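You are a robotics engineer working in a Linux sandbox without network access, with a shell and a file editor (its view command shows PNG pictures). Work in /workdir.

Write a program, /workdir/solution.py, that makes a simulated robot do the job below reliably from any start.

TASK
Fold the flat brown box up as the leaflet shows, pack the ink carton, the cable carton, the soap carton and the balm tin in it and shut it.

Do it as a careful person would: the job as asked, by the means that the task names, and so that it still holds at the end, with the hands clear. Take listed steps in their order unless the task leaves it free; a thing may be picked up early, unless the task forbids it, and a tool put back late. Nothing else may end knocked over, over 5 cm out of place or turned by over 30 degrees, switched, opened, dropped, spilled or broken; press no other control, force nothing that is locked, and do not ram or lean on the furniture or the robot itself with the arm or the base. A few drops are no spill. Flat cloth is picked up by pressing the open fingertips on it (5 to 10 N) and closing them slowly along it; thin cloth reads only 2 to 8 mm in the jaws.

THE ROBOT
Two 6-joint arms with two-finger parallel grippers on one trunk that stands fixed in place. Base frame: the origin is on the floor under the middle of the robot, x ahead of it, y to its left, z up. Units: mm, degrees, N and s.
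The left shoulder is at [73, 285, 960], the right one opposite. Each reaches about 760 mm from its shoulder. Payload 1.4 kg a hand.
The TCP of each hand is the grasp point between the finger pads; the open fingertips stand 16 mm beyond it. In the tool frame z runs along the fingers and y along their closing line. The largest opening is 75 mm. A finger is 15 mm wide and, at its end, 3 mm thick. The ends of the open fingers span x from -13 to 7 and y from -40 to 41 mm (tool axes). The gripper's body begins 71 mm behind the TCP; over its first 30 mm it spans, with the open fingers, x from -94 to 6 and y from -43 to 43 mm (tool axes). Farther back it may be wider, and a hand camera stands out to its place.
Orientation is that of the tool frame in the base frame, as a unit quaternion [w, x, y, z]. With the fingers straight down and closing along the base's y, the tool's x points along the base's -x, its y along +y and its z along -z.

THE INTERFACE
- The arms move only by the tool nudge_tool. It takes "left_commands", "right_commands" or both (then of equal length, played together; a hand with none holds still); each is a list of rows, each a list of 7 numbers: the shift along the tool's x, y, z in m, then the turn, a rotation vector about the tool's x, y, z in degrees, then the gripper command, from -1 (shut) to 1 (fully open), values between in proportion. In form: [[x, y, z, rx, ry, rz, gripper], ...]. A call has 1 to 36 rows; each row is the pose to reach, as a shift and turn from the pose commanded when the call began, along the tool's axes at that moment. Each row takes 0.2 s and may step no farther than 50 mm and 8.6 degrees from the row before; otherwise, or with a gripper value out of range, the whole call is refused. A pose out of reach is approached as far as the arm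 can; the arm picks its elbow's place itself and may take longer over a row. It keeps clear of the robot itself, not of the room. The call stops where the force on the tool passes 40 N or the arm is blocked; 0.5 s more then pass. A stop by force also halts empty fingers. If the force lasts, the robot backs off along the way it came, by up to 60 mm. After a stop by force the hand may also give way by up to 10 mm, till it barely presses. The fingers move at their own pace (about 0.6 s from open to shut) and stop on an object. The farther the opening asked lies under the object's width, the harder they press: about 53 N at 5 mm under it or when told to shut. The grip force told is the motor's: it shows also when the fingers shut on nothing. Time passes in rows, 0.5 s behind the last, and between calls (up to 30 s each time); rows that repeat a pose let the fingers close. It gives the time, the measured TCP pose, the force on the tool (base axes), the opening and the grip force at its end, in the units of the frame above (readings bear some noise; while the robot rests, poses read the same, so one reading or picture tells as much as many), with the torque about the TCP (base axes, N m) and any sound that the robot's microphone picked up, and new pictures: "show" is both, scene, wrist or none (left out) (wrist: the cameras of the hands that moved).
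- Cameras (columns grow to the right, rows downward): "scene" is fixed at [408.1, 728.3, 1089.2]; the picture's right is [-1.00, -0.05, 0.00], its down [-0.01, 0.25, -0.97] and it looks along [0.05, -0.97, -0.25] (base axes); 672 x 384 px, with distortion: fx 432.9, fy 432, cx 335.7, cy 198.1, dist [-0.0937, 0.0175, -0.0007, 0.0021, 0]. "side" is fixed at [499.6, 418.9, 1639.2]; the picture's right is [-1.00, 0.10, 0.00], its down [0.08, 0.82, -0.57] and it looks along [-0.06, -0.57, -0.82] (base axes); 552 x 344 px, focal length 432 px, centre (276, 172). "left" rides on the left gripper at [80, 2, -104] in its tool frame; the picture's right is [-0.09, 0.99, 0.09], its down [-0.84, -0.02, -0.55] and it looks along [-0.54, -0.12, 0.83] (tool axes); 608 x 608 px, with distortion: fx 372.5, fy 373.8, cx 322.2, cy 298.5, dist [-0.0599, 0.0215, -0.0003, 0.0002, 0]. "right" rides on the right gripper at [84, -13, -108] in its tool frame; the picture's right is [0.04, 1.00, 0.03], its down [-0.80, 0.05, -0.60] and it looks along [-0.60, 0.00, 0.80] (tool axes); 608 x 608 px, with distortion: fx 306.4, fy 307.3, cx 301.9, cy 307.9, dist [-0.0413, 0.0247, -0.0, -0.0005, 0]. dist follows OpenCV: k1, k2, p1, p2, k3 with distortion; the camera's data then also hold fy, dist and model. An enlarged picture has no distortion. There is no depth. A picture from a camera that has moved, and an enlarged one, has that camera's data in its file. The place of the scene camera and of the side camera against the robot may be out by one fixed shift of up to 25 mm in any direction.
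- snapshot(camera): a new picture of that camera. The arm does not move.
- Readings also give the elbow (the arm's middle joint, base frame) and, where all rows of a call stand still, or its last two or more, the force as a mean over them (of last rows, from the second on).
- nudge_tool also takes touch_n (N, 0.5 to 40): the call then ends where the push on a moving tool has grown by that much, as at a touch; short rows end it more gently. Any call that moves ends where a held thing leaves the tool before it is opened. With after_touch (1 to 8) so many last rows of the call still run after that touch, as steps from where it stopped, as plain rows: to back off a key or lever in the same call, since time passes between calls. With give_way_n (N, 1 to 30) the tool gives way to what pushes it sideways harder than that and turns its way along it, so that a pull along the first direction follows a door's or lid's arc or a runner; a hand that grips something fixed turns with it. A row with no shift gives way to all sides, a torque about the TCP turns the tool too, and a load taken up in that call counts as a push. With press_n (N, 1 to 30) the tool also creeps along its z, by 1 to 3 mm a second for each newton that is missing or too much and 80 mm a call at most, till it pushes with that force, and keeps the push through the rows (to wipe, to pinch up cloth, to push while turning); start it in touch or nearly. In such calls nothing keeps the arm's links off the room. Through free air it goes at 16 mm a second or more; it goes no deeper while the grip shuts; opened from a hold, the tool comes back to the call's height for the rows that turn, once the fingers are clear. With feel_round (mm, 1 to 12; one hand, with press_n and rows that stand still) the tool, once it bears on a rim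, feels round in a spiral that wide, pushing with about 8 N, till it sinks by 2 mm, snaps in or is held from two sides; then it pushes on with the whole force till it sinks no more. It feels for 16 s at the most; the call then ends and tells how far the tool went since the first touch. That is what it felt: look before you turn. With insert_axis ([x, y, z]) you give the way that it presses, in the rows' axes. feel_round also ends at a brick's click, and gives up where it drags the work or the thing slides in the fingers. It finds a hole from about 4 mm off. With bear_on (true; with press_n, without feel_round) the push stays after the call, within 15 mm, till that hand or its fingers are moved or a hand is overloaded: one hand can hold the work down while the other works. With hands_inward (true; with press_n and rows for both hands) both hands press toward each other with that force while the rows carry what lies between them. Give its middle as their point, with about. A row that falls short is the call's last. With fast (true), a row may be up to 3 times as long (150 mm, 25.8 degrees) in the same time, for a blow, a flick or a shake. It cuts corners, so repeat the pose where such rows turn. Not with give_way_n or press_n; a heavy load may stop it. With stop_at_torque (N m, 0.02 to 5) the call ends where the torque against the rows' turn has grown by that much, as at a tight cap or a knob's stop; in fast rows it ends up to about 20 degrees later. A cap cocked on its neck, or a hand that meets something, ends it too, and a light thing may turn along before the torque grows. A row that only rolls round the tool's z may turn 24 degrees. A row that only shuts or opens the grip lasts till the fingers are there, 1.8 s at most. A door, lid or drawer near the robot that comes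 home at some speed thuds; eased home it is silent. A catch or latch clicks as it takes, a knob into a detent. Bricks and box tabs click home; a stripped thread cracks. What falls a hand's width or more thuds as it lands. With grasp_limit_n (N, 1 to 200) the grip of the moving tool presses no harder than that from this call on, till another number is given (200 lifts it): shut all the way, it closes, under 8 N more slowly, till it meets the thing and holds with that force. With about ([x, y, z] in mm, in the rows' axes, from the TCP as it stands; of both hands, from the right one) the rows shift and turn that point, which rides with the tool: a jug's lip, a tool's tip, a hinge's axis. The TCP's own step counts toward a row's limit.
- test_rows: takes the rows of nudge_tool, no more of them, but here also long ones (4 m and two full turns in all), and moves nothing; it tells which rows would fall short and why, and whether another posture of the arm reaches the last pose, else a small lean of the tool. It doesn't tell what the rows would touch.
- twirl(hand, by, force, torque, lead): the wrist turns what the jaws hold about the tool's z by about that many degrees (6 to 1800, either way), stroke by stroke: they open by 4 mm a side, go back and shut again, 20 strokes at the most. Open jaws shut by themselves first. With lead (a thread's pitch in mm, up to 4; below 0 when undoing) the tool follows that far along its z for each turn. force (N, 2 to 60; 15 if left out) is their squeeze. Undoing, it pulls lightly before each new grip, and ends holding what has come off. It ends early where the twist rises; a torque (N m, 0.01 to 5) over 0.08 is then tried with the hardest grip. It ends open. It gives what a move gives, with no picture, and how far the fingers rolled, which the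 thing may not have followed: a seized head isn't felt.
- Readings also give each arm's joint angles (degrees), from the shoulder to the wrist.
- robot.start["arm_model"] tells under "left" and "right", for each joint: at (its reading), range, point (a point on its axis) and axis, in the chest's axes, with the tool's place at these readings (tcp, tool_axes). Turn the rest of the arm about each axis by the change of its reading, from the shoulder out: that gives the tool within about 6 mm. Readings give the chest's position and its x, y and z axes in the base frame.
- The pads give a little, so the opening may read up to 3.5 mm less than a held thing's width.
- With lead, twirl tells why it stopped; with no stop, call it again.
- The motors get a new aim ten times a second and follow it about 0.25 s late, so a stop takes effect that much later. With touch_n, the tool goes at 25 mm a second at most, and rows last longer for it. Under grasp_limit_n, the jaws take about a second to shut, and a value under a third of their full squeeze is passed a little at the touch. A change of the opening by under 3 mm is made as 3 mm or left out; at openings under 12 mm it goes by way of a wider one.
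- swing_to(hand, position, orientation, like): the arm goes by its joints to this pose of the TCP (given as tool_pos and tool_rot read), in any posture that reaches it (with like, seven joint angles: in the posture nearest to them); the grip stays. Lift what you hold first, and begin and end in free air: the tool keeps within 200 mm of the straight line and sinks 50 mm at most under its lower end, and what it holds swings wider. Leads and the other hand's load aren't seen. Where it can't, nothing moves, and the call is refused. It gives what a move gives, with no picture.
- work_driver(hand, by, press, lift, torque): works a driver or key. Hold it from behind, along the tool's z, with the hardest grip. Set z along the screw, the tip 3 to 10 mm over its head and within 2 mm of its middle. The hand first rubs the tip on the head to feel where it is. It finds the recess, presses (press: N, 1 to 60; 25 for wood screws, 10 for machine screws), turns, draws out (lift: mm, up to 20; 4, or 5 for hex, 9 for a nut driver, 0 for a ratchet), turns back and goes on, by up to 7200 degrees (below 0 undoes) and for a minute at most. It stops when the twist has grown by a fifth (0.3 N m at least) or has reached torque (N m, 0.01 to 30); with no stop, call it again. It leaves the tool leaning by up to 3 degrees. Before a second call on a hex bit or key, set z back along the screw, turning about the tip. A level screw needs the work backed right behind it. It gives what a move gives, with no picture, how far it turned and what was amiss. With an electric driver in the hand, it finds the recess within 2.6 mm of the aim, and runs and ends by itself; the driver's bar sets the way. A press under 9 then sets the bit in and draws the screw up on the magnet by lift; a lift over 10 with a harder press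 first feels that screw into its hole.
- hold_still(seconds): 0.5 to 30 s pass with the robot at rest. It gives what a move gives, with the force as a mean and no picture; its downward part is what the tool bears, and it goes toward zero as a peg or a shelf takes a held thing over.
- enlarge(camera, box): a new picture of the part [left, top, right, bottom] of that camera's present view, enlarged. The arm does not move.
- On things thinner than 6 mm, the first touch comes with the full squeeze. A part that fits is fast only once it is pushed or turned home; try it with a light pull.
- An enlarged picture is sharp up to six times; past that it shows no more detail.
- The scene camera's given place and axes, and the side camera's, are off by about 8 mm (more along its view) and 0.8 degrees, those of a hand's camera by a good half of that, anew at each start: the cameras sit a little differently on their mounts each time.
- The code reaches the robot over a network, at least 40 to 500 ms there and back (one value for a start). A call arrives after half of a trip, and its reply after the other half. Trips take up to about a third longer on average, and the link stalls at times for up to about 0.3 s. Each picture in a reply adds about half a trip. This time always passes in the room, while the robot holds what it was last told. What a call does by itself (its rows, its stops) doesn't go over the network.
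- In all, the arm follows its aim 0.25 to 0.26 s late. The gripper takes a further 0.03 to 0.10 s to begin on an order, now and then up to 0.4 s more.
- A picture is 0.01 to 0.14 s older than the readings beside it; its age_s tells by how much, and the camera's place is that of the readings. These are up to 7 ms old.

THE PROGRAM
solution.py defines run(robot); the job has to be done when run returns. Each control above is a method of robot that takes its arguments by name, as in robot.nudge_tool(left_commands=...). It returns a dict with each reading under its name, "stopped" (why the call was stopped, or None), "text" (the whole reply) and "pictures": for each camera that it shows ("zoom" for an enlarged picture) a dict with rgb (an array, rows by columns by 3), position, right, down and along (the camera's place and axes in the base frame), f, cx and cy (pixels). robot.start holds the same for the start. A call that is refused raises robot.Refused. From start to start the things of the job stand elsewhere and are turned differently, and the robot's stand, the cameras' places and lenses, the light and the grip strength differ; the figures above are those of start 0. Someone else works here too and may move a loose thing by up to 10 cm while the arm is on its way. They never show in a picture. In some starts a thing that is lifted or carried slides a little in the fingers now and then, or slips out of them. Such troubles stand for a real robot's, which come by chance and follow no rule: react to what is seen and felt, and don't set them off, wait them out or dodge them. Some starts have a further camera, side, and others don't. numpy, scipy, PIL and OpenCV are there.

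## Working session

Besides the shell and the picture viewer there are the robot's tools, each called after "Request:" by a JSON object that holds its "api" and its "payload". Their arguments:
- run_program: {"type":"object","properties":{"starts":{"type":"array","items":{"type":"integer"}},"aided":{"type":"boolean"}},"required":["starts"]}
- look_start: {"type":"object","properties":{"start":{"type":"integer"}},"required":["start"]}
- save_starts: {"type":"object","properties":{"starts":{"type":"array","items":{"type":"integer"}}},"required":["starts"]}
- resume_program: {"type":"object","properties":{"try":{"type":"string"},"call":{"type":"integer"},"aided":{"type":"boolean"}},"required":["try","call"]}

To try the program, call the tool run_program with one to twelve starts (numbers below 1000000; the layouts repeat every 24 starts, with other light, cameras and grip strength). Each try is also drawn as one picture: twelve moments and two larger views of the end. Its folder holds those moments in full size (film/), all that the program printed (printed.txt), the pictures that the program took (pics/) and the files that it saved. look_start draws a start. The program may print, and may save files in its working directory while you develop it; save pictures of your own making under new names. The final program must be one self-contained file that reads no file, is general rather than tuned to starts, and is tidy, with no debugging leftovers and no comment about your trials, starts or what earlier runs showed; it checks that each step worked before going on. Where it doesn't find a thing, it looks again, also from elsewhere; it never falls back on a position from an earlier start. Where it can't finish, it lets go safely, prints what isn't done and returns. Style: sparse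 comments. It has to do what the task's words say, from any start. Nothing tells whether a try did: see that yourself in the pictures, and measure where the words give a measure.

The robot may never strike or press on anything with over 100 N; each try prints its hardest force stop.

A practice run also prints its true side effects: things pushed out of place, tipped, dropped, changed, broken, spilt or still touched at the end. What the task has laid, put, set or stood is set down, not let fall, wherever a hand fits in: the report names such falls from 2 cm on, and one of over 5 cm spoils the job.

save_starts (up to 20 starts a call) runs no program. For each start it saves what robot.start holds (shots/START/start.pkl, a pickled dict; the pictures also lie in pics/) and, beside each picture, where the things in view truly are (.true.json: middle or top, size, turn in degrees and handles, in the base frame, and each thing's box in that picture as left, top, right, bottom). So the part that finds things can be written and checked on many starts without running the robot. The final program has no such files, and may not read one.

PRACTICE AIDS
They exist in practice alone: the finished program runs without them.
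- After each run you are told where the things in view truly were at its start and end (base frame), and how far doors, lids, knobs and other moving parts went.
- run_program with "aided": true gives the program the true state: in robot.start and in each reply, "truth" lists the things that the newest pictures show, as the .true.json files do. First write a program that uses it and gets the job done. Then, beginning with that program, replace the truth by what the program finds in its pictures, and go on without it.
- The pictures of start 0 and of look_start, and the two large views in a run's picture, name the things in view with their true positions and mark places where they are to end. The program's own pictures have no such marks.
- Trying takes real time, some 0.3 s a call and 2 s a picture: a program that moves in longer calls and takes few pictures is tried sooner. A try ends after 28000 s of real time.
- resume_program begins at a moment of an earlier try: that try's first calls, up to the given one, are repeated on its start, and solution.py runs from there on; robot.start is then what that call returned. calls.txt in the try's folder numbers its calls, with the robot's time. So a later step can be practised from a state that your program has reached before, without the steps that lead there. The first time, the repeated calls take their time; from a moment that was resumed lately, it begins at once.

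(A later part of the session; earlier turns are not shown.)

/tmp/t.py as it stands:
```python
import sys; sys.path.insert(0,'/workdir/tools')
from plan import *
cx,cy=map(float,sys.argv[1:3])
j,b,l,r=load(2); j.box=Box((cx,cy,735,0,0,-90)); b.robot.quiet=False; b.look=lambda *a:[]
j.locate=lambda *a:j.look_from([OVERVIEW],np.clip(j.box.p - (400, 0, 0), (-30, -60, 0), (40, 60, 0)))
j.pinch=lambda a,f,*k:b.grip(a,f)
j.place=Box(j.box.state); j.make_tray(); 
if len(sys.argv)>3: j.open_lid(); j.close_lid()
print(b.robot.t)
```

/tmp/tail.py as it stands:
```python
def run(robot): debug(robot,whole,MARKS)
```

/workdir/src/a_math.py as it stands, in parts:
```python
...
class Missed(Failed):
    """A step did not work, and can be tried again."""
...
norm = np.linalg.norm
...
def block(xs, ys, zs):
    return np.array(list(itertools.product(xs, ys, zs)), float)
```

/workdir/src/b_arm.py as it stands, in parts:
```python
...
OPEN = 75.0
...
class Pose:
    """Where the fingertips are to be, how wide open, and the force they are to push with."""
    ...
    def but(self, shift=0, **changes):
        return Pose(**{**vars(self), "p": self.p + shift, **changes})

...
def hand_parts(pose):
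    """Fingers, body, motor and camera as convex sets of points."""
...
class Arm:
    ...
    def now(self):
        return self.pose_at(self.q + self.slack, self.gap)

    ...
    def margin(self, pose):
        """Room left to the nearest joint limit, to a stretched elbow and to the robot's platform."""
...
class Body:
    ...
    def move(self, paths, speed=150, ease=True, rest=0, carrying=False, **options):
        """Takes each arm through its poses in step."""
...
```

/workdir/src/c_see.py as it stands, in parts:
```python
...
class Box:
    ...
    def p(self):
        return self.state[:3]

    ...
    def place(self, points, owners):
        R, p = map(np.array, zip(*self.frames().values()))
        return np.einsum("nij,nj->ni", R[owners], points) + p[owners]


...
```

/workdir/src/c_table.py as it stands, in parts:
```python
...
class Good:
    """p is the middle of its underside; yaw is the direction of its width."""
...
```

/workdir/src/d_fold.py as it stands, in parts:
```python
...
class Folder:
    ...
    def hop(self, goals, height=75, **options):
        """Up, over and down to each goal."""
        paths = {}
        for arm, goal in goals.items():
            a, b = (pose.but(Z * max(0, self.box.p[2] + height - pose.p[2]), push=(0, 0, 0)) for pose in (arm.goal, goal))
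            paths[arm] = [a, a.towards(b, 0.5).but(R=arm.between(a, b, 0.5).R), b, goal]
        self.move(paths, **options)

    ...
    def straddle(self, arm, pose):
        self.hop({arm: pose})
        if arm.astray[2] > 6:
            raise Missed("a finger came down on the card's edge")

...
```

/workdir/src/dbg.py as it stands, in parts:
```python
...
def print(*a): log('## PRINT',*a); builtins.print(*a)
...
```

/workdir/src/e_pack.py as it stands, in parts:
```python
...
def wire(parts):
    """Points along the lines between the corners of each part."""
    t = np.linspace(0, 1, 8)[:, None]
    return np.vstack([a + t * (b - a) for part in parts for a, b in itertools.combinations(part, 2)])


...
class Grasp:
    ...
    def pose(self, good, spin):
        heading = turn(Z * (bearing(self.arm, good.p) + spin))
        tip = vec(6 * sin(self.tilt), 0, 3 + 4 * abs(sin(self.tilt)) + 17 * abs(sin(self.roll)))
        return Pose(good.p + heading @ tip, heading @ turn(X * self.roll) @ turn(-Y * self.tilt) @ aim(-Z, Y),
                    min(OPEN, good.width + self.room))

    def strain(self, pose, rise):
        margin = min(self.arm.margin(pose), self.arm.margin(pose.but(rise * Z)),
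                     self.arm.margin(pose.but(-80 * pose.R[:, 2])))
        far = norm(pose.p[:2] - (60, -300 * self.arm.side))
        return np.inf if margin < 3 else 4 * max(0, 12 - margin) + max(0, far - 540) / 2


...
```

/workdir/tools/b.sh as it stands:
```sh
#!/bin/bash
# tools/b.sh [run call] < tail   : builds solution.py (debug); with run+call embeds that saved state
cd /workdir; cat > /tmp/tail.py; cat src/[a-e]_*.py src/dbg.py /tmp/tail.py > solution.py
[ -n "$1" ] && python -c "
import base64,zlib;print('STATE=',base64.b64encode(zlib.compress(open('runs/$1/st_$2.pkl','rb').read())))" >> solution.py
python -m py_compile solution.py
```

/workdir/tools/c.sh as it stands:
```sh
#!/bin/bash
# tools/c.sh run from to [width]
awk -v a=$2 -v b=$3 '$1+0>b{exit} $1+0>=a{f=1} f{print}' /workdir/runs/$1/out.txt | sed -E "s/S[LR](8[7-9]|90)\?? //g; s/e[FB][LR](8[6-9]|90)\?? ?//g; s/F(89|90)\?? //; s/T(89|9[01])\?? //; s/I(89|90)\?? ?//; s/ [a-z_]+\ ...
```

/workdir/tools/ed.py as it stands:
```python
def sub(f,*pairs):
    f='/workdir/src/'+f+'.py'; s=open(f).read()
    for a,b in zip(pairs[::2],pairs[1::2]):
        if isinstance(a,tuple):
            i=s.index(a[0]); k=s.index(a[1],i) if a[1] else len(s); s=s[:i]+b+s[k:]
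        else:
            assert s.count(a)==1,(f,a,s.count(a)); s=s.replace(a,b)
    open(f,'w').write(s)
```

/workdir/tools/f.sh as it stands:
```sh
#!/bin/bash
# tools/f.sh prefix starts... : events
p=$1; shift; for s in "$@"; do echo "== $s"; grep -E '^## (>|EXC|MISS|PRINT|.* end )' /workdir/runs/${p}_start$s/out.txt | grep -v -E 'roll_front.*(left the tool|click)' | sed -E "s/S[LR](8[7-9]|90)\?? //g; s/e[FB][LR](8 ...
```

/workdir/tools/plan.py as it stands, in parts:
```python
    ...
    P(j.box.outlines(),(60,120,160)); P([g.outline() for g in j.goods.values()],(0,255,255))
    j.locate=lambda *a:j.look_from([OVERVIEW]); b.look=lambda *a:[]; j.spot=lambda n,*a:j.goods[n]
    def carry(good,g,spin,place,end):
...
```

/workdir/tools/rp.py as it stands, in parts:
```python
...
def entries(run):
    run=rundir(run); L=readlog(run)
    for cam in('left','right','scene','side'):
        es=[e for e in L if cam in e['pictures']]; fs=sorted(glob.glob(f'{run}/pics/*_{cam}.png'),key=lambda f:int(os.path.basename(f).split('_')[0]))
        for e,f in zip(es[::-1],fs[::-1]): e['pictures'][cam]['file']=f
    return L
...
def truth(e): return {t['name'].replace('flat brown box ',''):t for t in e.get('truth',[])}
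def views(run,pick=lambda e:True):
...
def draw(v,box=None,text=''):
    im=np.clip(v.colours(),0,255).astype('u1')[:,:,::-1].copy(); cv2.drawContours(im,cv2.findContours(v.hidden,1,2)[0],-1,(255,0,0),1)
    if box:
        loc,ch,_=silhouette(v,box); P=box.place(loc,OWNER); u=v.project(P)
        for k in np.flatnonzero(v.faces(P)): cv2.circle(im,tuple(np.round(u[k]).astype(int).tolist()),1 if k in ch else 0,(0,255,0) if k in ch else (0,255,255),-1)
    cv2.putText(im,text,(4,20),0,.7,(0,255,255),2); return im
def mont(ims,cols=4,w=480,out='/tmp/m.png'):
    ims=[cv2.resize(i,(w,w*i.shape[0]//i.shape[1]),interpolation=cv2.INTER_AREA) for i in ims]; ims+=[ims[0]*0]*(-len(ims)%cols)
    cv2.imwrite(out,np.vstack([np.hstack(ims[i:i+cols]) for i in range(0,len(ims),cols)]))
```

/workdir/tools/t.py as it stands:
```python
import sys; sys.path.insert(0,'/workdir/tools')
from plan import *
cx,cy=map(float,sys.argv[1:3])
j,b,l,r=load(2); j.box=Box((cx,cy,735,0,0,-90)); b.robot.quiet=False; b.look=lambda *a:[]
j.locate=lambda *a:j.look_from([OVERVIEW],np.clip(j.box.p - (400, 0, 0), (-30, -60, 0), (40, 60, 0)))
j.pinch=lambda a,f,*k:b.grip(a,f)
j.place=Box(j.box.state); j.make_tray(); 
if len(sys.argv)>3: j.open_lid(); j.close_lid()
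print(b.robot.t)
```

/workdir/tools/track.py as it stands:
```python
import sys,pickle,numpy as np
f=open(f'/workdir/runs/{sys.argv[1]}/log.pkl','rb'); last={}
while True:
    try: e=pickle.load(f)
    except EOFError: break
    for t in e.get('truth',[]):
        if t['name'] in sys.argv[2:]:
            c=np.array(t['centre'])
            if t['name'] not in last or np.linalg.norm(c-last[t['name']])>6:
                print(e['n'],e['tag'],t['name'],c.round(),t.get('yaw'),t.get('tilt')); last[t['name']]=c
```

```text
truly, at the start (base frame, mm): flat brown box middle [379.0, -51.0, 746.0], turned -128.0 degrees; ink carton middle [263.0, 143.0, 753.0], turned 43.0 degrees; flat brown box inside top [381.0, -52.0, 747.0], turned -128.0 degrees; cable carton middle [367.0, 119.0, 756.0], turned 63.0 degrees; soap carton middle [306.0, -299.0, 753.0], turned -161.0 degrees; balm tin middle [418.0, -337.0, 753.0], turned -82.0 degrees; flat brown box right back ear middle [378.0, -203.0, 746.0], turned to 0.0 degrees (shut 90.0, open 0.0); flat brown box right side middle [305.0, -147.0, 746.0], turned to 0.0 degrees (shut 90.0, open 0.0); flat brown box inner wall middle [262.0, 40.0, 746.0], turned to -0.0 degrees (shut 90.0, open 0.0); flat brown box wall top middle [284.0, 23.0, 746.0], turned to -0.0 degrees (shut 90.0, open 0.0); flat brown box front wall middle [307.0, 5.0, 746.0], turned to -0.0 degrees (shut 90.0, open 0.0); flat brown box right lid wing middle [455.0, -249.0, 746.0], turned to 0.0 degrees (shut 90.0, open 0.0); flat brown box left front ear middle [380.0, 102.0, 746.0], turned to -0.0 degrees (shut 90.0, open 0.0); flat brown box back wall middle [452.0, -107.0, 746.0], turned to -0.0 degrees (shut 90.0, open 0.0); flat brown box right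 front ear middle [232.0, -91.0, 746.0], turned to -0.0 degrees (shut 90.0, open 0.0); flat brown box lid middle [521.0, -159.0, 746.0], turned to -0.0 degrees (shut 90.0, open 0.0)
truly, at the end (base frame, mm): flat brown box middle [375.0, -2.0, 746.0], turned -89.0 degrees; ink carton middle [382.0, -37.0, 756.0], turned 90.0 degrees; flat brown box inside top [376.0, -2.0, 747.0], turned -89.0 degrees; cable carton middle [380.0, 39.0, 756.0], turned 90.0 degrees; soap carton middle [383.0, -40.0, 774.0], turned -90.0 degrees; balm tin middle [387.0, 35.0, 774.0], turned -81.0 degrees; flat brown box right side middle [376.0, -99.0, 771.0], turned to 89.3 degrees (shut 90.0, open 0.0); flat brown box right lid wing middle [380.0, -94.0, 777.0], turned to 90.4 degrees (shut 90.0, open 0.0); flat brown box left side middle [373.0, 94.0, 771.0], turned to 89.3 degrees (shut 90.0, open 0.0); flat brown box right front ear middle [312.0, -71.0, 771.0], turned to 89.6 degrees (shut 90.0, open 0.0); flat brown box left lid wing middle [378.0, 86.0, 777.0], turned to 99.6 degrees (shut 90.0, open 0.0); flat brown box left front ear middle [310.0, 64.0, 771.0], turned to 89.6 degrees (shut 90.0, open 0.0); flat brown box right back ear middle [439.0, -70.0, 771.0], turned to 89.4 degrees (shut 90.0, open 0.0); flat brown box left back ear middle [437.0, 67.0, 771.0], turned to 89.4 degrees (shut 90.0, open 0.0); flat brown box wall top middle [311.0, -3.0, 796.0], turned to 88.5 degrees (shut 90.0, open 0.0); hub cover middle [588.0, 264.0, 757.0], turned 77.0 degrees
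truly, parts that move: flat brown box right back ear turns from 90 (shut) to 0 (open) degrees: 0 at the start, -71.9 to 150.8 on the way, 89.4 at the end; flat brown box right side turns from 90 (shut) to 0 (open) degrees: 0 at the start, 0 to 159 on the way, 89.3 at the end; flat brown box inner wall turns from 90 (shut) to 0 (open) degrees: -0 at the start, -0 to 109.8 on the way, 90.7 at the end; flat brown box wall top turns from 90 (shut) to 0 (open) degrees: -0 at the start, -0 to 98.1 on the way, 88.5 at the end; flat brown box front wall turns from 90 (shut) to 0 (open) degrees: -0 at the start, -0 to 90.5 on the way, 89.4 at the end; flat brown box right lid wing turns from 90 (shut) to 0 (open) degrees: 0 at the start, 0 to 172 on the way, 90.4 at the end; flat brown box left front ear turns from 90 (shut) to 0 (open) degrees: -0 at the start, -68.7 to 148.2 on the way, 89.6 at the end; flat brown box back wall turns from 90 (shut) to 0 (open) degrees: -0 at the start, -0.8 to 90.5 on the way, 87.6 at the end

start 58: the program ran to its end; ended at 780 s after 325 calls; force stops 1, the hardest at 51 N; side effects: flat box on the floor; lost cable on the floor; picture: runs/067_start58/film.png
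truly, at the start (base frame, mm): flat brown box middle [459.0, 74.0, 741.0], turned -117.0 degrees; ink carton middle [656.0, 254.0, 749.0], turned -121.0 degrees; flat brown box inside top [460.0, 73.0, 743.0], turned -117.0 degrees; cable carton middle [348.0, 398.0, 748.0], turned 151.0 degrees; soap carton middle [620.0, -167.0, 751.0], turned 19.0 degrees; balm tin middle [339.0, -127.0, 749.0], turned 2.0 degrees; flat brown box right front ear middle [321.0, 8.0, 741.0], turned to -0.0 degrees (shut 90.0, open 0.0); flat brown box right side middle [404.0, -34.0, 741.0], turned to -0.0 degrees (shut 90.0, open 0.0); flat brown box inner wall middle [327.0, 141.0, 741.0], turned to 0.0 degrees (shut 90.0, open 0.0); flat brown box right back ear middle [485.0, -75.0, 741.0], turned to 0.0 degrees (shut 90.0, open 0.0); flat brown box wall top middle [352.0, 129.0, 741.0], turned to 0.0 degrees (shut 90.0, open 0.0); flat brown box front wall middle [377.0, 116.0, 741.0], turned to 0.0 degrees (shut 90.0, open 0.0); flat brown box left front ear middle [432.0, 224.0, 741.0], turned to 0.0 degrees (shut 90.0, open 0.0); flat brown box back wall middle [541.0, 33.0, 741.0], turned to 0.0 degrees (shut 90.0, open 0.0); flat brown box right lid wing middle [570.0, -107.0, 741.0], turned to -0.0 degrees (shut 90.0, open 0.0); flat brown box left side middle [514.0, 183.0, 741.0], turned to -0.0 degrees (shut 90.0, open 0.0)
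truly, at the end (base frame, mm): flat brown box middle [308.0, -292.0, 1.0], turned -107.0 degrees; ink carton middle [338.0, -152.0, 749.0], turned -92.0 degrees; flat brown box inside top [309.0, -293.0, 3.0], turned -107.0 degrees; cable carton middle [321.0, -447.0, 8.0], turned -72.0 degrees; soap carton middle [456.0, -195.0, 750.0], turned 91.0 degrees; balm tin middle [423.0, 325.0, 749.0], turned 58.0 degrees; hub cover middle [632.0, 463.0, 752.0], turned 82.0 degrees
truly, parts that move: flat brown box right front ear turns from 90 (shut) to 0 (open) degrees: -0 at the start, -70.2 to 150.3 on the way, 89.6 at the end; flat brown box right side turns from 90 (shut) to 0 (open) degrees: -0 at the start, -0 to 158.4 on the way, 89.3 at the end; flat brown box inner wall turns from 90 (shut) to 0 (open) degrees: 0 at the start, 0 to 108 on the way, 89.7 at the end; flat brown box right back ear turns from 90 (shut) to 0 (open) degrees: 0 at the start, -70.1 to 146.1 on the way, 85.4 at the end; flat brown box wall top turns from 90 (shut) to 0 (open) degrees: 0 at the start, 0 to 98.1 on the way, 89.5 at the end; flat brown box front wall turns from 90 (shut) to 0 (open) degrees: 0 at the start, 0 to 90.5 on the way, 89.4 at the end; flat brown box left front ear turns from 90 (shut) to 0 (open) degrees: 0 at the start, -70.6 to 153.5 on the way, 89.6 at the end; flat brown box back wall turns from 90 (shut) to 0 (open) degrees: 0 at the start, -0.9 to 43.4 on the way, 38.5 at the end
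Stopped: the box was not found again. Not done: packing, shutting the lid.
```

```bash
cd /workdir; N=7 C=150 tools/f.sh 067 32 30 37 38 41 48 50 51 53 58
```

```text
== 32
376 884s end | 373,1,738,-87,0 F89? T90 I89? B88? L94? fl86? wL98 wR91
== 30
391 1039s end | 376,20,733,-88,0 F89? T89 I90? B88? L93? fl87 wL100 wR91
== 37
MISS 187 Missed('the left hand cannot reach [473.  42. 818.]')
424 992s end | 377,0,745,-86,0 F89? T88 I91? B89? L91? fl89? wL94 wR91
== 38
395 1048s end | 382,23,735,-86,0 F89? T90 I90? B88? L93 fl87? wL99 wR91
== 41
MISS 183 Missed('the right hand cannot reach [485. -48. 821.]')
409 1056s end | 364,17,750,-89,0 F89 T89 I90? B88? L92? fl87 wL98 wR91
== 48
> 205 at_workplace/fold_ear (right hand): left the tool
> 421 fold_wing/hem (left hand): left the tool
459 1036s end | 369,-3,742,-88,0 F89 T88 I91? B89? L92? fl88? wL99 wR91
== 50
> 317 fold_wing/hem (left hand): left the tool
355 893s end | 381,0,746,-89,0 F89 T88 I91? B88? L94? fl86? wL99 wR91
== 51
393 940s end | 360,21,740,-89,0 F89 T88 I91? B88? L93? fl87 wL98 wR90
== 53
388 946s end | 375,-2,746,-89,0 F89? T88 I91? B88? L93? fl87? wL100 wR90
== 58
> 126 at_workplace/fold_ear (left hand): left the tool
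> 279 shift/carry (left hand): the force on the tool passed its limit at 51 N (the readings are from after the stop)
> 307 look_from/travel heard: thud, thud
PRINT Stopped: the box was not found again. 
MISS 321 None
325 780s end | 308,-292,1,-107,0 eBR85? F89? T90? I90? B38? L9?
```

```bash
cd /workdir; tools/c.sh 067_start58 268 308 150; python tools/track.py 067_start58 'cable carton' 'flat brown box' 'balm tin'| tail -14
```

```text
268 travel L -189,-42,161 d 1,-3,-1 f -3,1,3 g0 R 192,-36,161 d 2,1,-1 f -3,0,-2 g0 | 335,25,741,-90,0 
## 270 678s locate() | 335,25,741,-90,0 B43? L9?
## box 337,23,738,-90 err [-1.4  1.6  0.   0.2] sup 0.81 T82/90
271 travel L -248,290,163 d -1,0,0 f 0,0,-1 g73 R 362,-66,194 d -1,0,2 f 0,-2,-8 g39 | 335,25,741,-90,0 L9
272 reach L -249,291,73 d -2,0,-1 f 0,-1,2 g73 | 335,25,741,-90,0 L9
274 shift L -229,326,33 d 0,-1,0 f 0,0,1 g73 | 335,25,741,-90,0 L9
276 shift L -230,319,1 d -2,-7,-4 f 0,-1,3 g68 | 335,25,741,-90,0 B43 L9
277 grip L -232,323,1 d -4,-3,-4 f 1,0,0 g46 | 335,25,741,-90,0 L9
278 carry L 35,7,69 d -3,-1,-2 f 0,0,2 g46 | 327,-128,741,-94,0 B42 L9
279 carry L 33,7,55 d -5,-1,47 f 6,33,-78 g46 | 327,-128,741,-94,0 SL92 B42 L9
## > 279 carry stopped in row 5 (left hand): the force on the tool passed its limit at 51 N (the readings are from after the stop); the commanded
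280 shift L 33,8,56 d -1,2,1 f 0,0,-1 g55 | 328,-132,741,-94,0 SL92 B42 L9
281 shift L 30,-16,138 d -4,-2,-2 f 0,-1,4 g74 | 328,-132,741,-94,0 SL92 B42 L9
## 282 706s shift(ink carton) | 328,-132,741,-94,0 SL92 B42 L9
## good ink carton 342,-11,741 err 0,-2,3,2 tilt 0  inbox -127,1,8
283 anchor L 32,-16,140 d -1,-2,1 f 0,2,-4 g74 | 328,-132,741,-94,0 SL92 B42 L9
284 anchor R 363,-66,194 d 0,0,0 f 0,0,1 g39 | 328,-132,741,-94,0 SL92 B42 L9
285 travel L -189,-41,161 d 1,-2,-1 f -4,0,3 g0 R 191,-36,160 d 1,0,-3 f 5,0,3 g0 | 328,-132,741,-94,0 B42 L9
288 travel L -258,70,192 d 0,-1,0 f 0,0,1 g0 R 303,73,193 d 1,-2,0 f 0,0,-2 g0 | 328,-132,741,-94,0 B42 L9
291 travel L -276,-41,212 d 1,-2,0 f 0,1,3 g0 R 323,-38,213 d 0,-2,0 f 0,1,1 g0 | 328,-132,741,-94,0 B42 L9
## 293 719s locate() | 328,-132,741,-94,0 SL92? B42 L9
## box 330,-136,738,-94 err [-1.5  0.4  0.   0.1] sup 0.82 T83/90
294 travel L -470,-96,192 d 0,1,-1 f 0,0,1 g40 R -121,-23,161 d 1,0,-1 f 0,0,1 g75 | 328,-132,741,-94,0 SL92 B42 L9
295 reach R -121,-22,82 d 0,1,-1 f 0,-1,4 g75 | 328,-132,741,-94,0 SL92 B42 L9
297 shift R -129,2,36 d -1,0,0 f 0,-1,2 g75 | 328,-132,741,-94,0 SL92 B42 L9
299 shift R -127,0,6 d 2,-1,-2 f 0,0,2 g66 | 328,-129,741,-94,0 SL91 B41 L9
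300 grip R -126,0,4 d 3,-1,-3 f 0,-1,7 g50 | 335,-127,742,-91,0 B41 L9
301 carry R 36,5,69 d -2,-2,-1 f 0,0,4 g50 | 316,-288,804,-95,1 B41 L9
302 carry R 37,4,6 d -1,-3,-2 f 0,0,7 g50 | 317,-289,740,-95,1 B41 L9
303 shift R 37,6,6 d -1,-1,-2 f 0,-1,7 g58 | 318,-289,739,-95,2 B41 L9
304 shift R 39,-8,95 d 1,-1,0 f 0,1,-4 g73 | 302,-216,749,-104,58 eBR85 B38
306 rise R 39,-7,162 d 1,-1,0 f 0,0,0 g73 | 294,-192,817,-121,70 eBR85 B38
307 travel L -422,47,192 d -1,0,0 f 0,0,-4 g0 R 137,89,193 d -1,-2,1 f 0,0,0 g0 | 315,-295,31,-107,26 
## > 307 travel heard: thud, thud
278 shift/carry cable carton [334. -88. 751.] 85.0 0
300 pinch/grip flat brown box [ 335. -127.  742.] -91.0 0
301 shift/carry flat brown box [ 316. -288.  804.] -95.0 1
301 shift/carry cable carton [ 324. -249.  814.] 84.0 1
302 shift/carry flat brown box [ 317. -289.  740.] -95.0 1
302 shift/carry cable carton [ 324. -250.  751.] 84.0 1
304 shift/shift flat brown box [ 302. -216.  749.] -104.0 58
304 shift/shift cable carton [ 302. -263.  692.] 76.0 58
306 look_from/rise flat brown box [ 294. -192.  817.] -121.0 70
306 look_from/rise cable carton [ 289. -227.  752.] 59.0 70
307 look_from/travel flat brown box [ 315. -295.   31.] -107.0 26
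307 look_from/travel cable carton [ 321. -447.    8.] -72.0 180
308 look_from/look flat brown box [ 308. -293.    7.] -107.0 5
309 look_from/look flat brown box [ 308. -292.    1.] -107.0 0
```

```bash
cd /workdir && tools/c.sh 067_start37 176 190 170; tools/c.sh 067_start41 176 184 170; tools/c.sh 064_start6 80 86 150
```

```text
176 rise L -47,-24,155 d -3,0,-1 f 2,0,-1 g0 R 190,-1,157 d 0,-1,0 f -1,0,-4 g0 | 418,-18,745,-92,0 SL86 eFR85 eBL-30 eBR-34
177 travel L -188,-74,156 d 0,1,-1 f -2,0,2 g0 R 192,-65,155 d 1,0,-2 f -2,0,-1 g0 | 418,-18,745,-92,0 SL86 eFR85 eBL-30 eBR-34
## 179 381s locate() | 418,-18,745,-92,0 SL86 eFR85 eBL-30 eBR-34
## box 407,-20,743,-92 err [-0.6 -1.1  0.  -0. ] sup 0.80 
## 179 381s fold_ear(right,-1) | 418,-18,745,-92,0 SL86 eFR85 eBL-30 eBR-34
180 hop R 43,-29,12 d 1,-1,0 f -2,1,-3 g0 | 418,-18,745,-92,0 SL86 eFR85 eBL-30 eBR-34
181 pin R 48,-34,-2 d 6,-6,-5 f 0,0,-14 g0 | 418,-18,745,-92,0 SL86 eFR85 eBL-30 eBR-34
182 hop L -113,69,35 d 0,0,-1 f 0,0,3 g75 | 418,-18,745,-92,0 SL86 eFR85 eBL-30
183 fold_ear L -85,84,31 d -4,-1,1 f 1,0,3 g9 | 418,-18,745,-92,0 SL92 eFR85 eBL26
184 grip L -85,83,31 d -3,-1,1 f 1,0,-3 g2 | 418,-18,745,-92,0 SL92 eFR85 eBL34
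185 twist_ear L -86,48,31 d -2,7,1 f 0,-1,-1 g3 | 418,-18,745,-92,0 eFR85 eBL144 eBR-34
186 twist_ear L -75,66,31 d -5,3,1 f 1,0,-3 g2 | 418,-18,745,-92,0 eFR85 
187 twist_ear L -75,64,69 d -4,1,-1 f 1,0,-1 g24 | 418,-18,745,-92,0 eFR85 eBL82 eBR-34
## MISS 187 Missed('the left hand cannot reach [473.  42. 818.]')
188 retreat L -76,63,69 d -1,-1,0 f 0,0,0 g24 R 46,-33,0 d -3,1,2 f -1,0,-3 g0 | 418,-18,745,-92,0 eFR85 eBL82 eBR-34
189 retreat L -78,61,67 d -3,-3,-1 f 1,0,2 g46 R 46,-33,0 d -3,1,2 f -1,0,-3 g0 | 418,-18,745,-92,0 eFR85 eBL82 eBR-34
190 retreat L -81,63,113 d 0,-1,0 f 0,0,-2 g46 R 68,-44,37 d 0,-2,-1 f 1,0,2 g0 | 417,-19,745,-92,0 eFR85 eBL82 eBR-34
176 hop L -42,-29,13 d 0,-1,1 f -1,0,2 g0 | 410,7,750,-87,0 eFL84 eFR85 eBR-35
177 pin L -44,-32,2 d -2,-4,-1 f 1,1,-16 g0 | 410,7,750,-87,0 eFL84 eFR85 eBR-35
178 hop R 112,70,36 d -1,0,0 f 0,0,0 g75 | 410,7,750,-87,0 eFL84 eFR85 eBR-35
179 fold_ear R 87,81,30 d 5,-4,0 f -1,1,2 g8 | 410,7,750,-87,0 SR92 eFL84 eFR85 eBR26
180 grip R 87,81,31 d 5,-4,1 f -1,1,1 g2 | 410,7,750,-87,0 SR91 eFL84 eFR85 eBR34
181 twist_ear R 85,54,31 d 5,11,1 f -1,-2,4 g3 | 410,7,751,-87,0 eFL84 eFR85 eBR132
182 twist_ear R 79,67,30 d 8,4,0 f -1,0,-4 g2 | 410,7,750,-86,0 eFL84 eFR85 
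183 twist_ear R 75,65,70 d 5,1,0 f -1,0,3 g25 | 410,7,750,-86,0 eFL84 eFR85 eBR76
## MISS 183 Missed('the right hand cannot reach [485. -48. 821.]')
184 retreat L -41,-33,4 d 3,0,2 f 2,0,-4 g0 R 76,64,72 d 1,-1,2 f 0,0,-3 g25 | 410,7,750,-86,0 eFL84 eFR85 eBR76
80 shift L 223,118,39 d -1,1,1 f -1,-1,2 g75 | 452,73,733,-99,0 
82 shift L 221,113,15 d -4,-5,5 f 5,7,-12 g62 | 452,73,733,-99,0 
83 grip L 223,110,13 d -1,-8,3 f 3,7,-10 g44 | 452,73,733,-99,0 
84 carry L -414,-109,39 d 2,-1,-3 f 5,-7,12 g44 | 452,73,733,-99,0 
85 carry L -411,-111,12 d 5,-2,2 f -14,17,-31 g44 | 452,73,733,-99,0 
## > 85 carry stopped in row 5 (left hand): the force on the tool passed its limit at 42 N (the readings are from after the stop); the commanded
86 hop L 223,112,15 d -1,-5,5 f 3,5,-7 g44 | 452,73,733,-99,0 
```

```bash
cd /workdir && cat > /tmp/q.py <<'E'
import sys; sys.path.insert(0,'/workdir/tools')
from rp import *
for e in entries('067_start58'):
    T=truth(e)
    if 255<=e['n']<=283 and 'ink carton' in T and (e['n']>270): t=T['ink carton']; print(e['n'],e['tag'],t['centre'],t['yaw'],t['tilt'],t['foot_top_z'],e.get('left_tool_pos'),e.get('left_finger_gap'),e.get('left_finger_force'))
ims=[]
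for e,j,v in views('067_start58',lambda e:271<=e['n']<=282): ims.append(draw(v,None,str(e['n']))); print(e['n'],j.goods['ink carton'].p,j.goods['ink carton'].yaw)
mont(ims,3,500)
E
python /tmp/q.py
```

```text
271 reach/travel [656.0, 254.0, 749.0] -121.0 0 [740.0, 758.0] [614.3, 273.4, 919.7] 72.9 0.1
272 shift/reach [656.0, 254.0, 749.0] -121.0 0 [740.0, 758.0] [615.3, 274.2, 830.1] 72.9 0.1
273 glance/look [656.0, 254.0, 749.0] -121.0 0 [740.0, 758.0] None None None
274 shift/shift [656.0, 254.0, 749.0] -121.0 0 [740.0, 758.0] [650.6, 253.2, 790.6] 72.9 0.1
275 glance/look [656.0, 254.0, 749.0] -121.0 0 [740.0, 758.0] None None None
276 shift/shift [656.0, 254.0, 749.0] -121.0 0 [740.0, 758.0] [644.0, 255.3, 758.7] 67.8 0.2
277 pinch/grip [658.0, 256.0, 749.0] -122.0 0 [740.0, 758.0] [648.1, 257.0, 758.8] 46.2 10.7
278 shift/carry [343.0, -7.0, 802.0] -90.0 17 [783.0, 821.0] [327.6, -16.5, 829.2] 46.1 6.6
279 shift/carry [341.0, -6.0, 789.0] -91.0 16 [770.0, 808.0] [326.5, -13.8, 814.5] 45.7 10.4
280 shift/shift [338.0, -5.0, 749.0] -87.0 0 [740.0, 758.0] [327.6, -13.9, 816.3] 55.3 0.0
281 shift/shift [338.0, -5.0, 749.0] -87.0 0 [740.0, 758.0] [303.7, -10.5, 897.9] 74.3 0.1
282 shift/look [338.0, -5.0, 749.0] -87.0 0 [740.0, 758.0] None None None
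283 travel/anchor [338.0, -5.0, 749.0] -87.0 0 [740.0, 758.0] [303.7, -13.2, 900.4] 74.3 0.1
273 [660.4 247.5 737.7] 56.407626033511775
275 [663.2 251.3 737.9] 57.32719827032164
282 [662.8 250.5 738. ] 57.588896340441295
```

View /tmp/m.png

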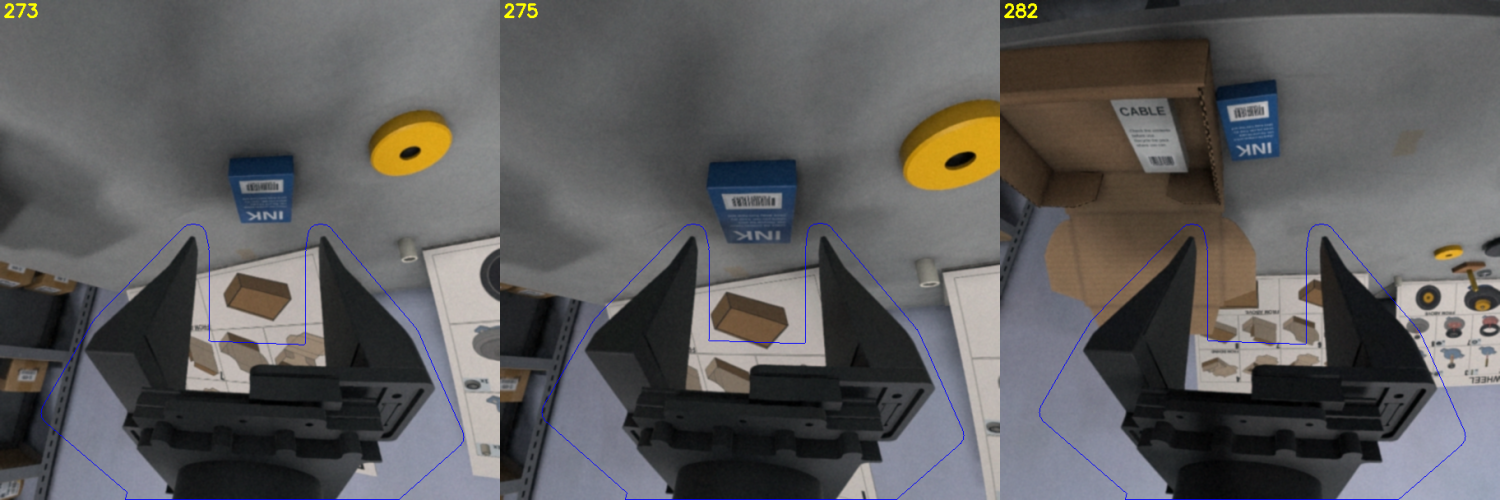

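```bash
cd /workdir && python - <<'E'
import sys; sys.path.insert(0,'tools')
from ed import sub
sub('d_fold','''            self.straddle(arm, pose(start, 45, spin=180).but(p=pose(self.box["ear", s, end] + 4, spin=180).p))
            self.move({arm: pose(start, 20, spin=180)}, 60)
''','''            self.straddle(arm, pose(start, np.clip(27 + 1.5 * (start - self.box["ear", s, end]), 45, OPEN), spin=180))
''')
sub('e_pack','SQUEEZE = 10\n','SQUEEZE = 10\n# Heights for carrying, with room for a good that slides down in the jaws.\nOVER_GOODS, OVER_WALLS = 44, 85\n',
'''    return wire(hand_parts(Pose((0, 0, 0), np.eye(3), gap)) + [block((-86, -2), (-42, 42), (-145, -290))])
''','''    wrist, mouth = block((-86, -2), (-42, 42), (-145, -290)), block([0], np.arange(-gap / 2, gap / 2, 4), [0])
    return np.vstack([wire(hand_parts(Pose((0, 0, 0), np.eye(3), gap)) + [wrist]), mouth])
''','grasp.strain(pose, 35)','grasp.strain(pose, OVER_GOODS)','grasp.pose(place, end), 65)','grasp.pose(place, end), OVER_WALLS)',
'(66 if high else 32)','(OVER_WALLS if high else OVER_GOODS)','round the raised lid and just over the walls','round the raised lid and over the walls',
'''        with contextlib.suppress(Missed):
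            self.move({arm: grasp.pose(place, end).but(min(5, norm(place.p - box.p) // 60) * Z, gap=0)}, 60, carrying=True)
''','''        down = grasp.pose(place, end).but(min(5, norm(place.p - box.p) // 60) * Z, gap=0)
        with contextlib.suppress(Missed):
            self.move({arm: down}, 60, carrying=True)
        if arm.now.p[2] > down.p[2] + 24 and arm.gap > good.width - 10:
            self.move({arm: path[::-1]}, 120, carrying=True)
            raise Missed(f"something is in the way of the {good.name}")
''','pose.but(32 * Z)','pose.but(OVER_GOODS * Z)','self.hop({arm: pose.but(gap=0)}, 66)','self.hop({arm: pose.but(gap=0)}, OVER_WALLS)')
E
for a in "391 0" "408 -20" "420 10" "425 -25"; do python tools/t.py $a 2>&1 | tail -4 | cut -c1-200; done; (python tools/plan.py 0 1 2 3 4 5 6 7 8 9 & python tools/plan.py 10 11 12 13 14 15 16 17 18 19; wait) 2>&1 | cut -c1-260
```

```text
110 roll_front/lock_front l:44J3 gap 20 body-fB Lf:F=4 Lf:T=0 Lf:I=2 Lf:eFL=7
111 look_from/rise l:39J3 r:38J4 gap 21 body-fB 
112 look_from/travel l:39J4 r:38J4 gap 40 body-fA 
386.39999999999975
110 roll_front/lock_front l:40J3 gap 20 body-fB Lf:F=4 Lf:T=0 Lf:I=2 Lf:eFL=7
111 look_from/rise l:35J3 r:37J4 gap 21 body-fB 
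112 look_from/travel l:36J3 r:37J4 gap 40 body-fA 
385.7999999999998
110 roll_front/lock_front l:40J3 gap 20 body-fB Lf:F=4 Lf:T=0 Lf:I=2 Lf:eFL=7
111 look_from/rise l:35J3 r:35J4 gap 21 body-fB 
112 look_from/travel l:36J4 r:36J4 gap 40 body-fA 
386.39999999999975
  File "<string>", line 1510, in spot
  File "<string>", line 789, in find
  File "<string>", line 775, in vote
AttributeError: 'float' object has no attribute 'astype'
Traceback (most recent call last):
  File "/workdir/tools/plan.py", line 32, in <module>
    t=j.workplace(); P(t.outlines(),(255,160,60)); out.append(f'@{ii(t.p[:2])} aw{j.awkward(t):.0f}'); j.clear_for(t); out.append('|')
                                                                                                       ~~~~~~~~~~~^^^
  File "<string>", line 1678, in clear_for
  File "<string>", line 1619, in shift
  File "<string>", line 1601, in glance
ValueError: not enough values to unpack (expected 1, got 0)
Traceback (most recent call last):
  File "/workdir/tools/plan.py", line 32, in <module>
    t=j.workplace(); P(t.outlines(),(255,160,60)); out.append(f'@{ii(t.p[:2])} aw{j.awkward(t):.0f}'); j.clear_for(t); out.append('|')
                                                                                                       ~~~~~~~~~~~^^^
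  File "<string>", line 1678, in clear_for
  File "<string>", line 1619, in shift
  File "<string>", line 1601, in glance
ValueError: not enough values to unpack (expected 1, got 0)
```

```bash
cd /workdir && sed -i 's/j.spot=lambda n,\*a:j.goods\[n\]/j.spot=lambda n,*a:j.goods[n]; j.glance=lambda a,g:g/' tools/plan.py; cat tools/t.py;  python tools/t.py 425 -25 2>&1 | grep -E "Missed|in (fold|twist|raise|roll|tip|lock)" | head -5; (python tools/plan.py 0 1 2 3 4 5 6 7 8 9 & python tools/plan.py 10 11 12 13 14 15 16 17 18 19; wait) 2>&1 | sed -E 's/ r0//g' | cut -c1-260
```

```text
import sys; sys.path.insert(0,'/workdir/tools')
from plan import *
cx,cy=map(float,sys.argv[1:3])
j,b,l,r=load(2); j.box=Box((cx,cy,735,0,0,-90)); b.robot.quiet=False; b.look=lambda *a:[]
j.locate=lambda *a:j.look_from([OVERVIEW],np.clip(j.box.p - (400, 0, 0), (-30, -60, 0), (40, 60, 0)))
j.pinch=lambda a,f,*k:b.grip(a,f)
j.place=Box(j.box.state); j.make_tray(); 
if len(sys.argv)>3: j.open_lid(); j.close_lid()
print(b.robot.t)
10 @400,16 aw0; balm:l t20 s0>-3; soap:r t20 r-15 s89>-13; |; cabl:l t20 s44>40; ink :l t30 r8 s-28>48; soap:r t20 s-13>-43; balm:l t20 s0>40 156s 2s
Traceback (most recent call last):
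  File "/workdir/tools/plan.py", line 33, in <module>
    j.box=Box((348,15,t.p[2],0,0,-90,90,90,90,44,10,0,*[90,0,88,88]*2)); j.pack()
                                                                         ~~~~~~^^
  File "<string>", line 1695, in pack
  File "<string>", line 1613, in shift
  File "/workdir/tools/plan.py", line 28, in pull
    j.move=lambda p,*a,**k:(seen.append(p),mv(p,*a,**k)); Packer.pull(j,g); j.move=mv; a,c=[list(p.values())[0] for p in seen if isinstance(list(p.values())[0],list)][0]
                                                          ~~~~~~~~~~~^^^^^
  File "<string>", line 1548, in pull
  File "<string>", line 1539, in rakes
  File "<string>", line 1485, in fits
  File "<string>", line 1439, in hand_wire
ValueError: all the input array dimensions except for the concatenation axis must match exactly, but along dimension 1, the array at index 0 has size 3 and the array at index 1 has size 0
0 @400,-16 aw0; ink :l t20 s-67>11; cabl:l t20 s-85>-7; soap:r t10 s-7>9; balm:r t20 s0>-39; balm:l t20 s0>5; |; cabl:l t20 s-7>40; ink :l t20 s11>48; soap:r t10 s9>-43; balm:l t20 s0>40 211s 5s
1 @400,-16 aw0; soap:r t20 s14>-7; balm:r t30 s0>-5; |; cabl:l t20 s-76>40; ink :l t20 s-37>48; soap:r t20 s-7>-43; balm:r t20 s0>-50 146s 2s
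2 @400,-16 aw0; cabl:l t20 s-22>0; |; cabl:l t20 s0>40; ink :r t20 s-73>-43; soap:l t30 s-67>48; balm:r t20 s0>-50 123s 1s
3 @400,20 aw0; cabl:l t20 s4>-24; soap:l t20 r8 s-89>-37; balm:l t30 s0>-13; |; cabl:l t20 s-24>40; ink :l t20 s-22>48; soap:l t20 s-37>48; balm:l t20 s0>40 178s 2s
4 @400,-16 aw0; ink :l t-10 s42>11; cabl:l t20 s-53>-7; balm:r t10 s0>-5; |; cabl:l t20 s-7>40; ink :l t20 s11>48; soap:r t20 s-23>-43; balm:r t10 s0>-50 165s 2s
5 @400,-16 aw0; ink :l t0 s-5>14; cabl:l t20 s6>-7; |; cabl:l t20 s-7>40; ink :l t20 s14>48; soap:r t20 s-71>-43; balm:r t20 s0>-50 139s 2s
6 @400,16 aw0; balm:r t20 s0>-18; soap:r t20 r15 s-85>-39; soap:l t20 s47>-27; |; cabl:l t20 s-5>48; ink :l t20 s2>40; soap:l t20 s-27>40; balm:r t20 s0>-43 170s 2s
7 @400,-16 aw0; ink :l t20 s-49>13; soap:r t20 s-65>-8; |; cabl:l t20 s-76>40; ink :l t20 s13>48; soap:r t20 s-8>-43; balm:r t20 s0>-50 147s 2s
8 @400,-28 aw1; cabl:l t10 s40>20; balm:l t20 s0>0; |; cabl:l t20 s20>40; ink :r t20 s-64>-43; soap:r t10 s-25>-43; balm:l t20 s0>40 138s 2s
9 @400,-16 aw0; soap:l t20 s-1>14; ink :l t20 s-6>-4; cabl:r t20 s-71>0; |; cabl:r t20 s0>-43; ink :l t20 s-4>40; soap:l t20 s14>40; balm:r t20 s0>-43 161s 2s
```

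```bash
cd /workdir && python - <<'E'
import sys; sys.path.insert(0,'tools')
from ed import sub
sub('e_pack','np.arange(-gap / 2, gap / 2, 4)','np.linspace(-gap / 2, gap / 2, 20)','grasp.strain(pose, OVER_GOODS)','grasp.strain(pose, 35)','grasp.pose(place, end), OVER_WALLS)','grasp.pose(place, end), 65)','pose.but(OVER_GOODS * Z)','pose.but(32 * Z)',
'''            p[2] = box.p[2] + (OVER_WALLS if high else OVER_GOODS)
            path.append(grasp.pose(Good(good.name, p, 0), spin + k / 12 * (end - spin)).but(gap=0))
''','''            pose = grasp.pose(Good(good.name, (*p[:2], box.p[2]), 0), spin + k / 12 * (end - spin))
            path.append(max((pose.but(z * Z, gap=0) for z in np.linspace(OVER_WALLS if high else OVER_GOODS, 32, 6)),
                            key=lambda over: min(arm.margin(over), 2)))
''')
E
(python tools/plan.py 10 11 12 13 14 & python tools/plan.py  15 16 17 18 19; wait) 2>&1 | sed -E 's/ r0//g' | cut -c1-260
```

```text
10 @400,16 aw0; balm:l t20 s0>-3; soap:r t20 r-15 s89>-13; |; cabl:l t20 s44>40; ink :l t30 r8 s-28>48; soap:r t20 s-13>-43; balm:l t20 s0>40 156s 2s
11 @400,-16 aw0; |; cabl:r t20 s-26>-43; PULL ink  -116,31,0; ink :l t30 s-82>40; soap:r t20 s-11>-50; balm:l t20 s0>48 128s 2s
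12 @400,-16 aw0; ink :l t20 s12>14; cabl:l t20 s-8>-7; |; cabl:l t20 s-7>40; ink :l t20 s14>48; soap:r t20 s78>-43; balm:r t20 s-90>-50 141s 2s
13 @400,-16 aw0; ink :l t10 s18>14; cabl:l t20 r-8 s83>-7; soap:r t10 s-2>-14; |; cabl:l t20 s-7>40; ink :l t20 s14>48; soap:r t10 s-14>-43; balm:r t20 s0>-50 160s 2s
14 @400,16 aw0; balm:l t20 s0>-27; soap:l t30 s19>-5; |; cabl:l t20 s4>48; ink :l t30 s-8>40; soap:l t20 s-5>40; balm:l t20 s0>48 157s 2s
15 @400,16 aw0; balm:r t20 s0>-14; |; cabl:r t20 s-24>-43; ink :l t20 s86>40; soap:l t20 s87>40; balm:r t20 s0>-43 121s 2s
16 @400,-16 aw0; ink :l t20 s-15>14; cabl:l t20 s31>-7; |; cabl:l t20 s-7>40; ink :l t20 s14>48; soap:r t20 s72>-43; balm:r t20 s0>-50 146s 2s
17 @400,16 aw0; soap:r t20 s-38>-17; ink :r t40 s-42>-13; |; cabl:l t20 s-90>40; ink :r t20 s-13>-43; soap:r t20 s-17>-43; balm:l t20 s0>40 139s 2s
18 @400,-16 aw0; cabl:l t20 s-11>-11; balm:r t30 s0>-6; |; cabl:l t20 s-11>40; ink :l t20 s62>48; soap:r t20 s77>-43; balm:r t20 s0>-50 143s 2s
19 @400,16 aw0; balm:r t20 s0>-18; cabl:r t20 s-21>-13; |; cabl:r t20 s-13>-43; ink :l t20 s-11>40; soap:l t20 s84>40; balm:r t20 s0>-43 139s 2s
```

```bash
cd /workdir; rm -rf old/src_ctx11; cp -r src old/src_ctx11; tools/b.sh < tools/full.txt; df -h /workdir | tail -1; du -sh runs
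```

```text
/dev/vda        252G   48G   34G  60% /
47G	runs
```

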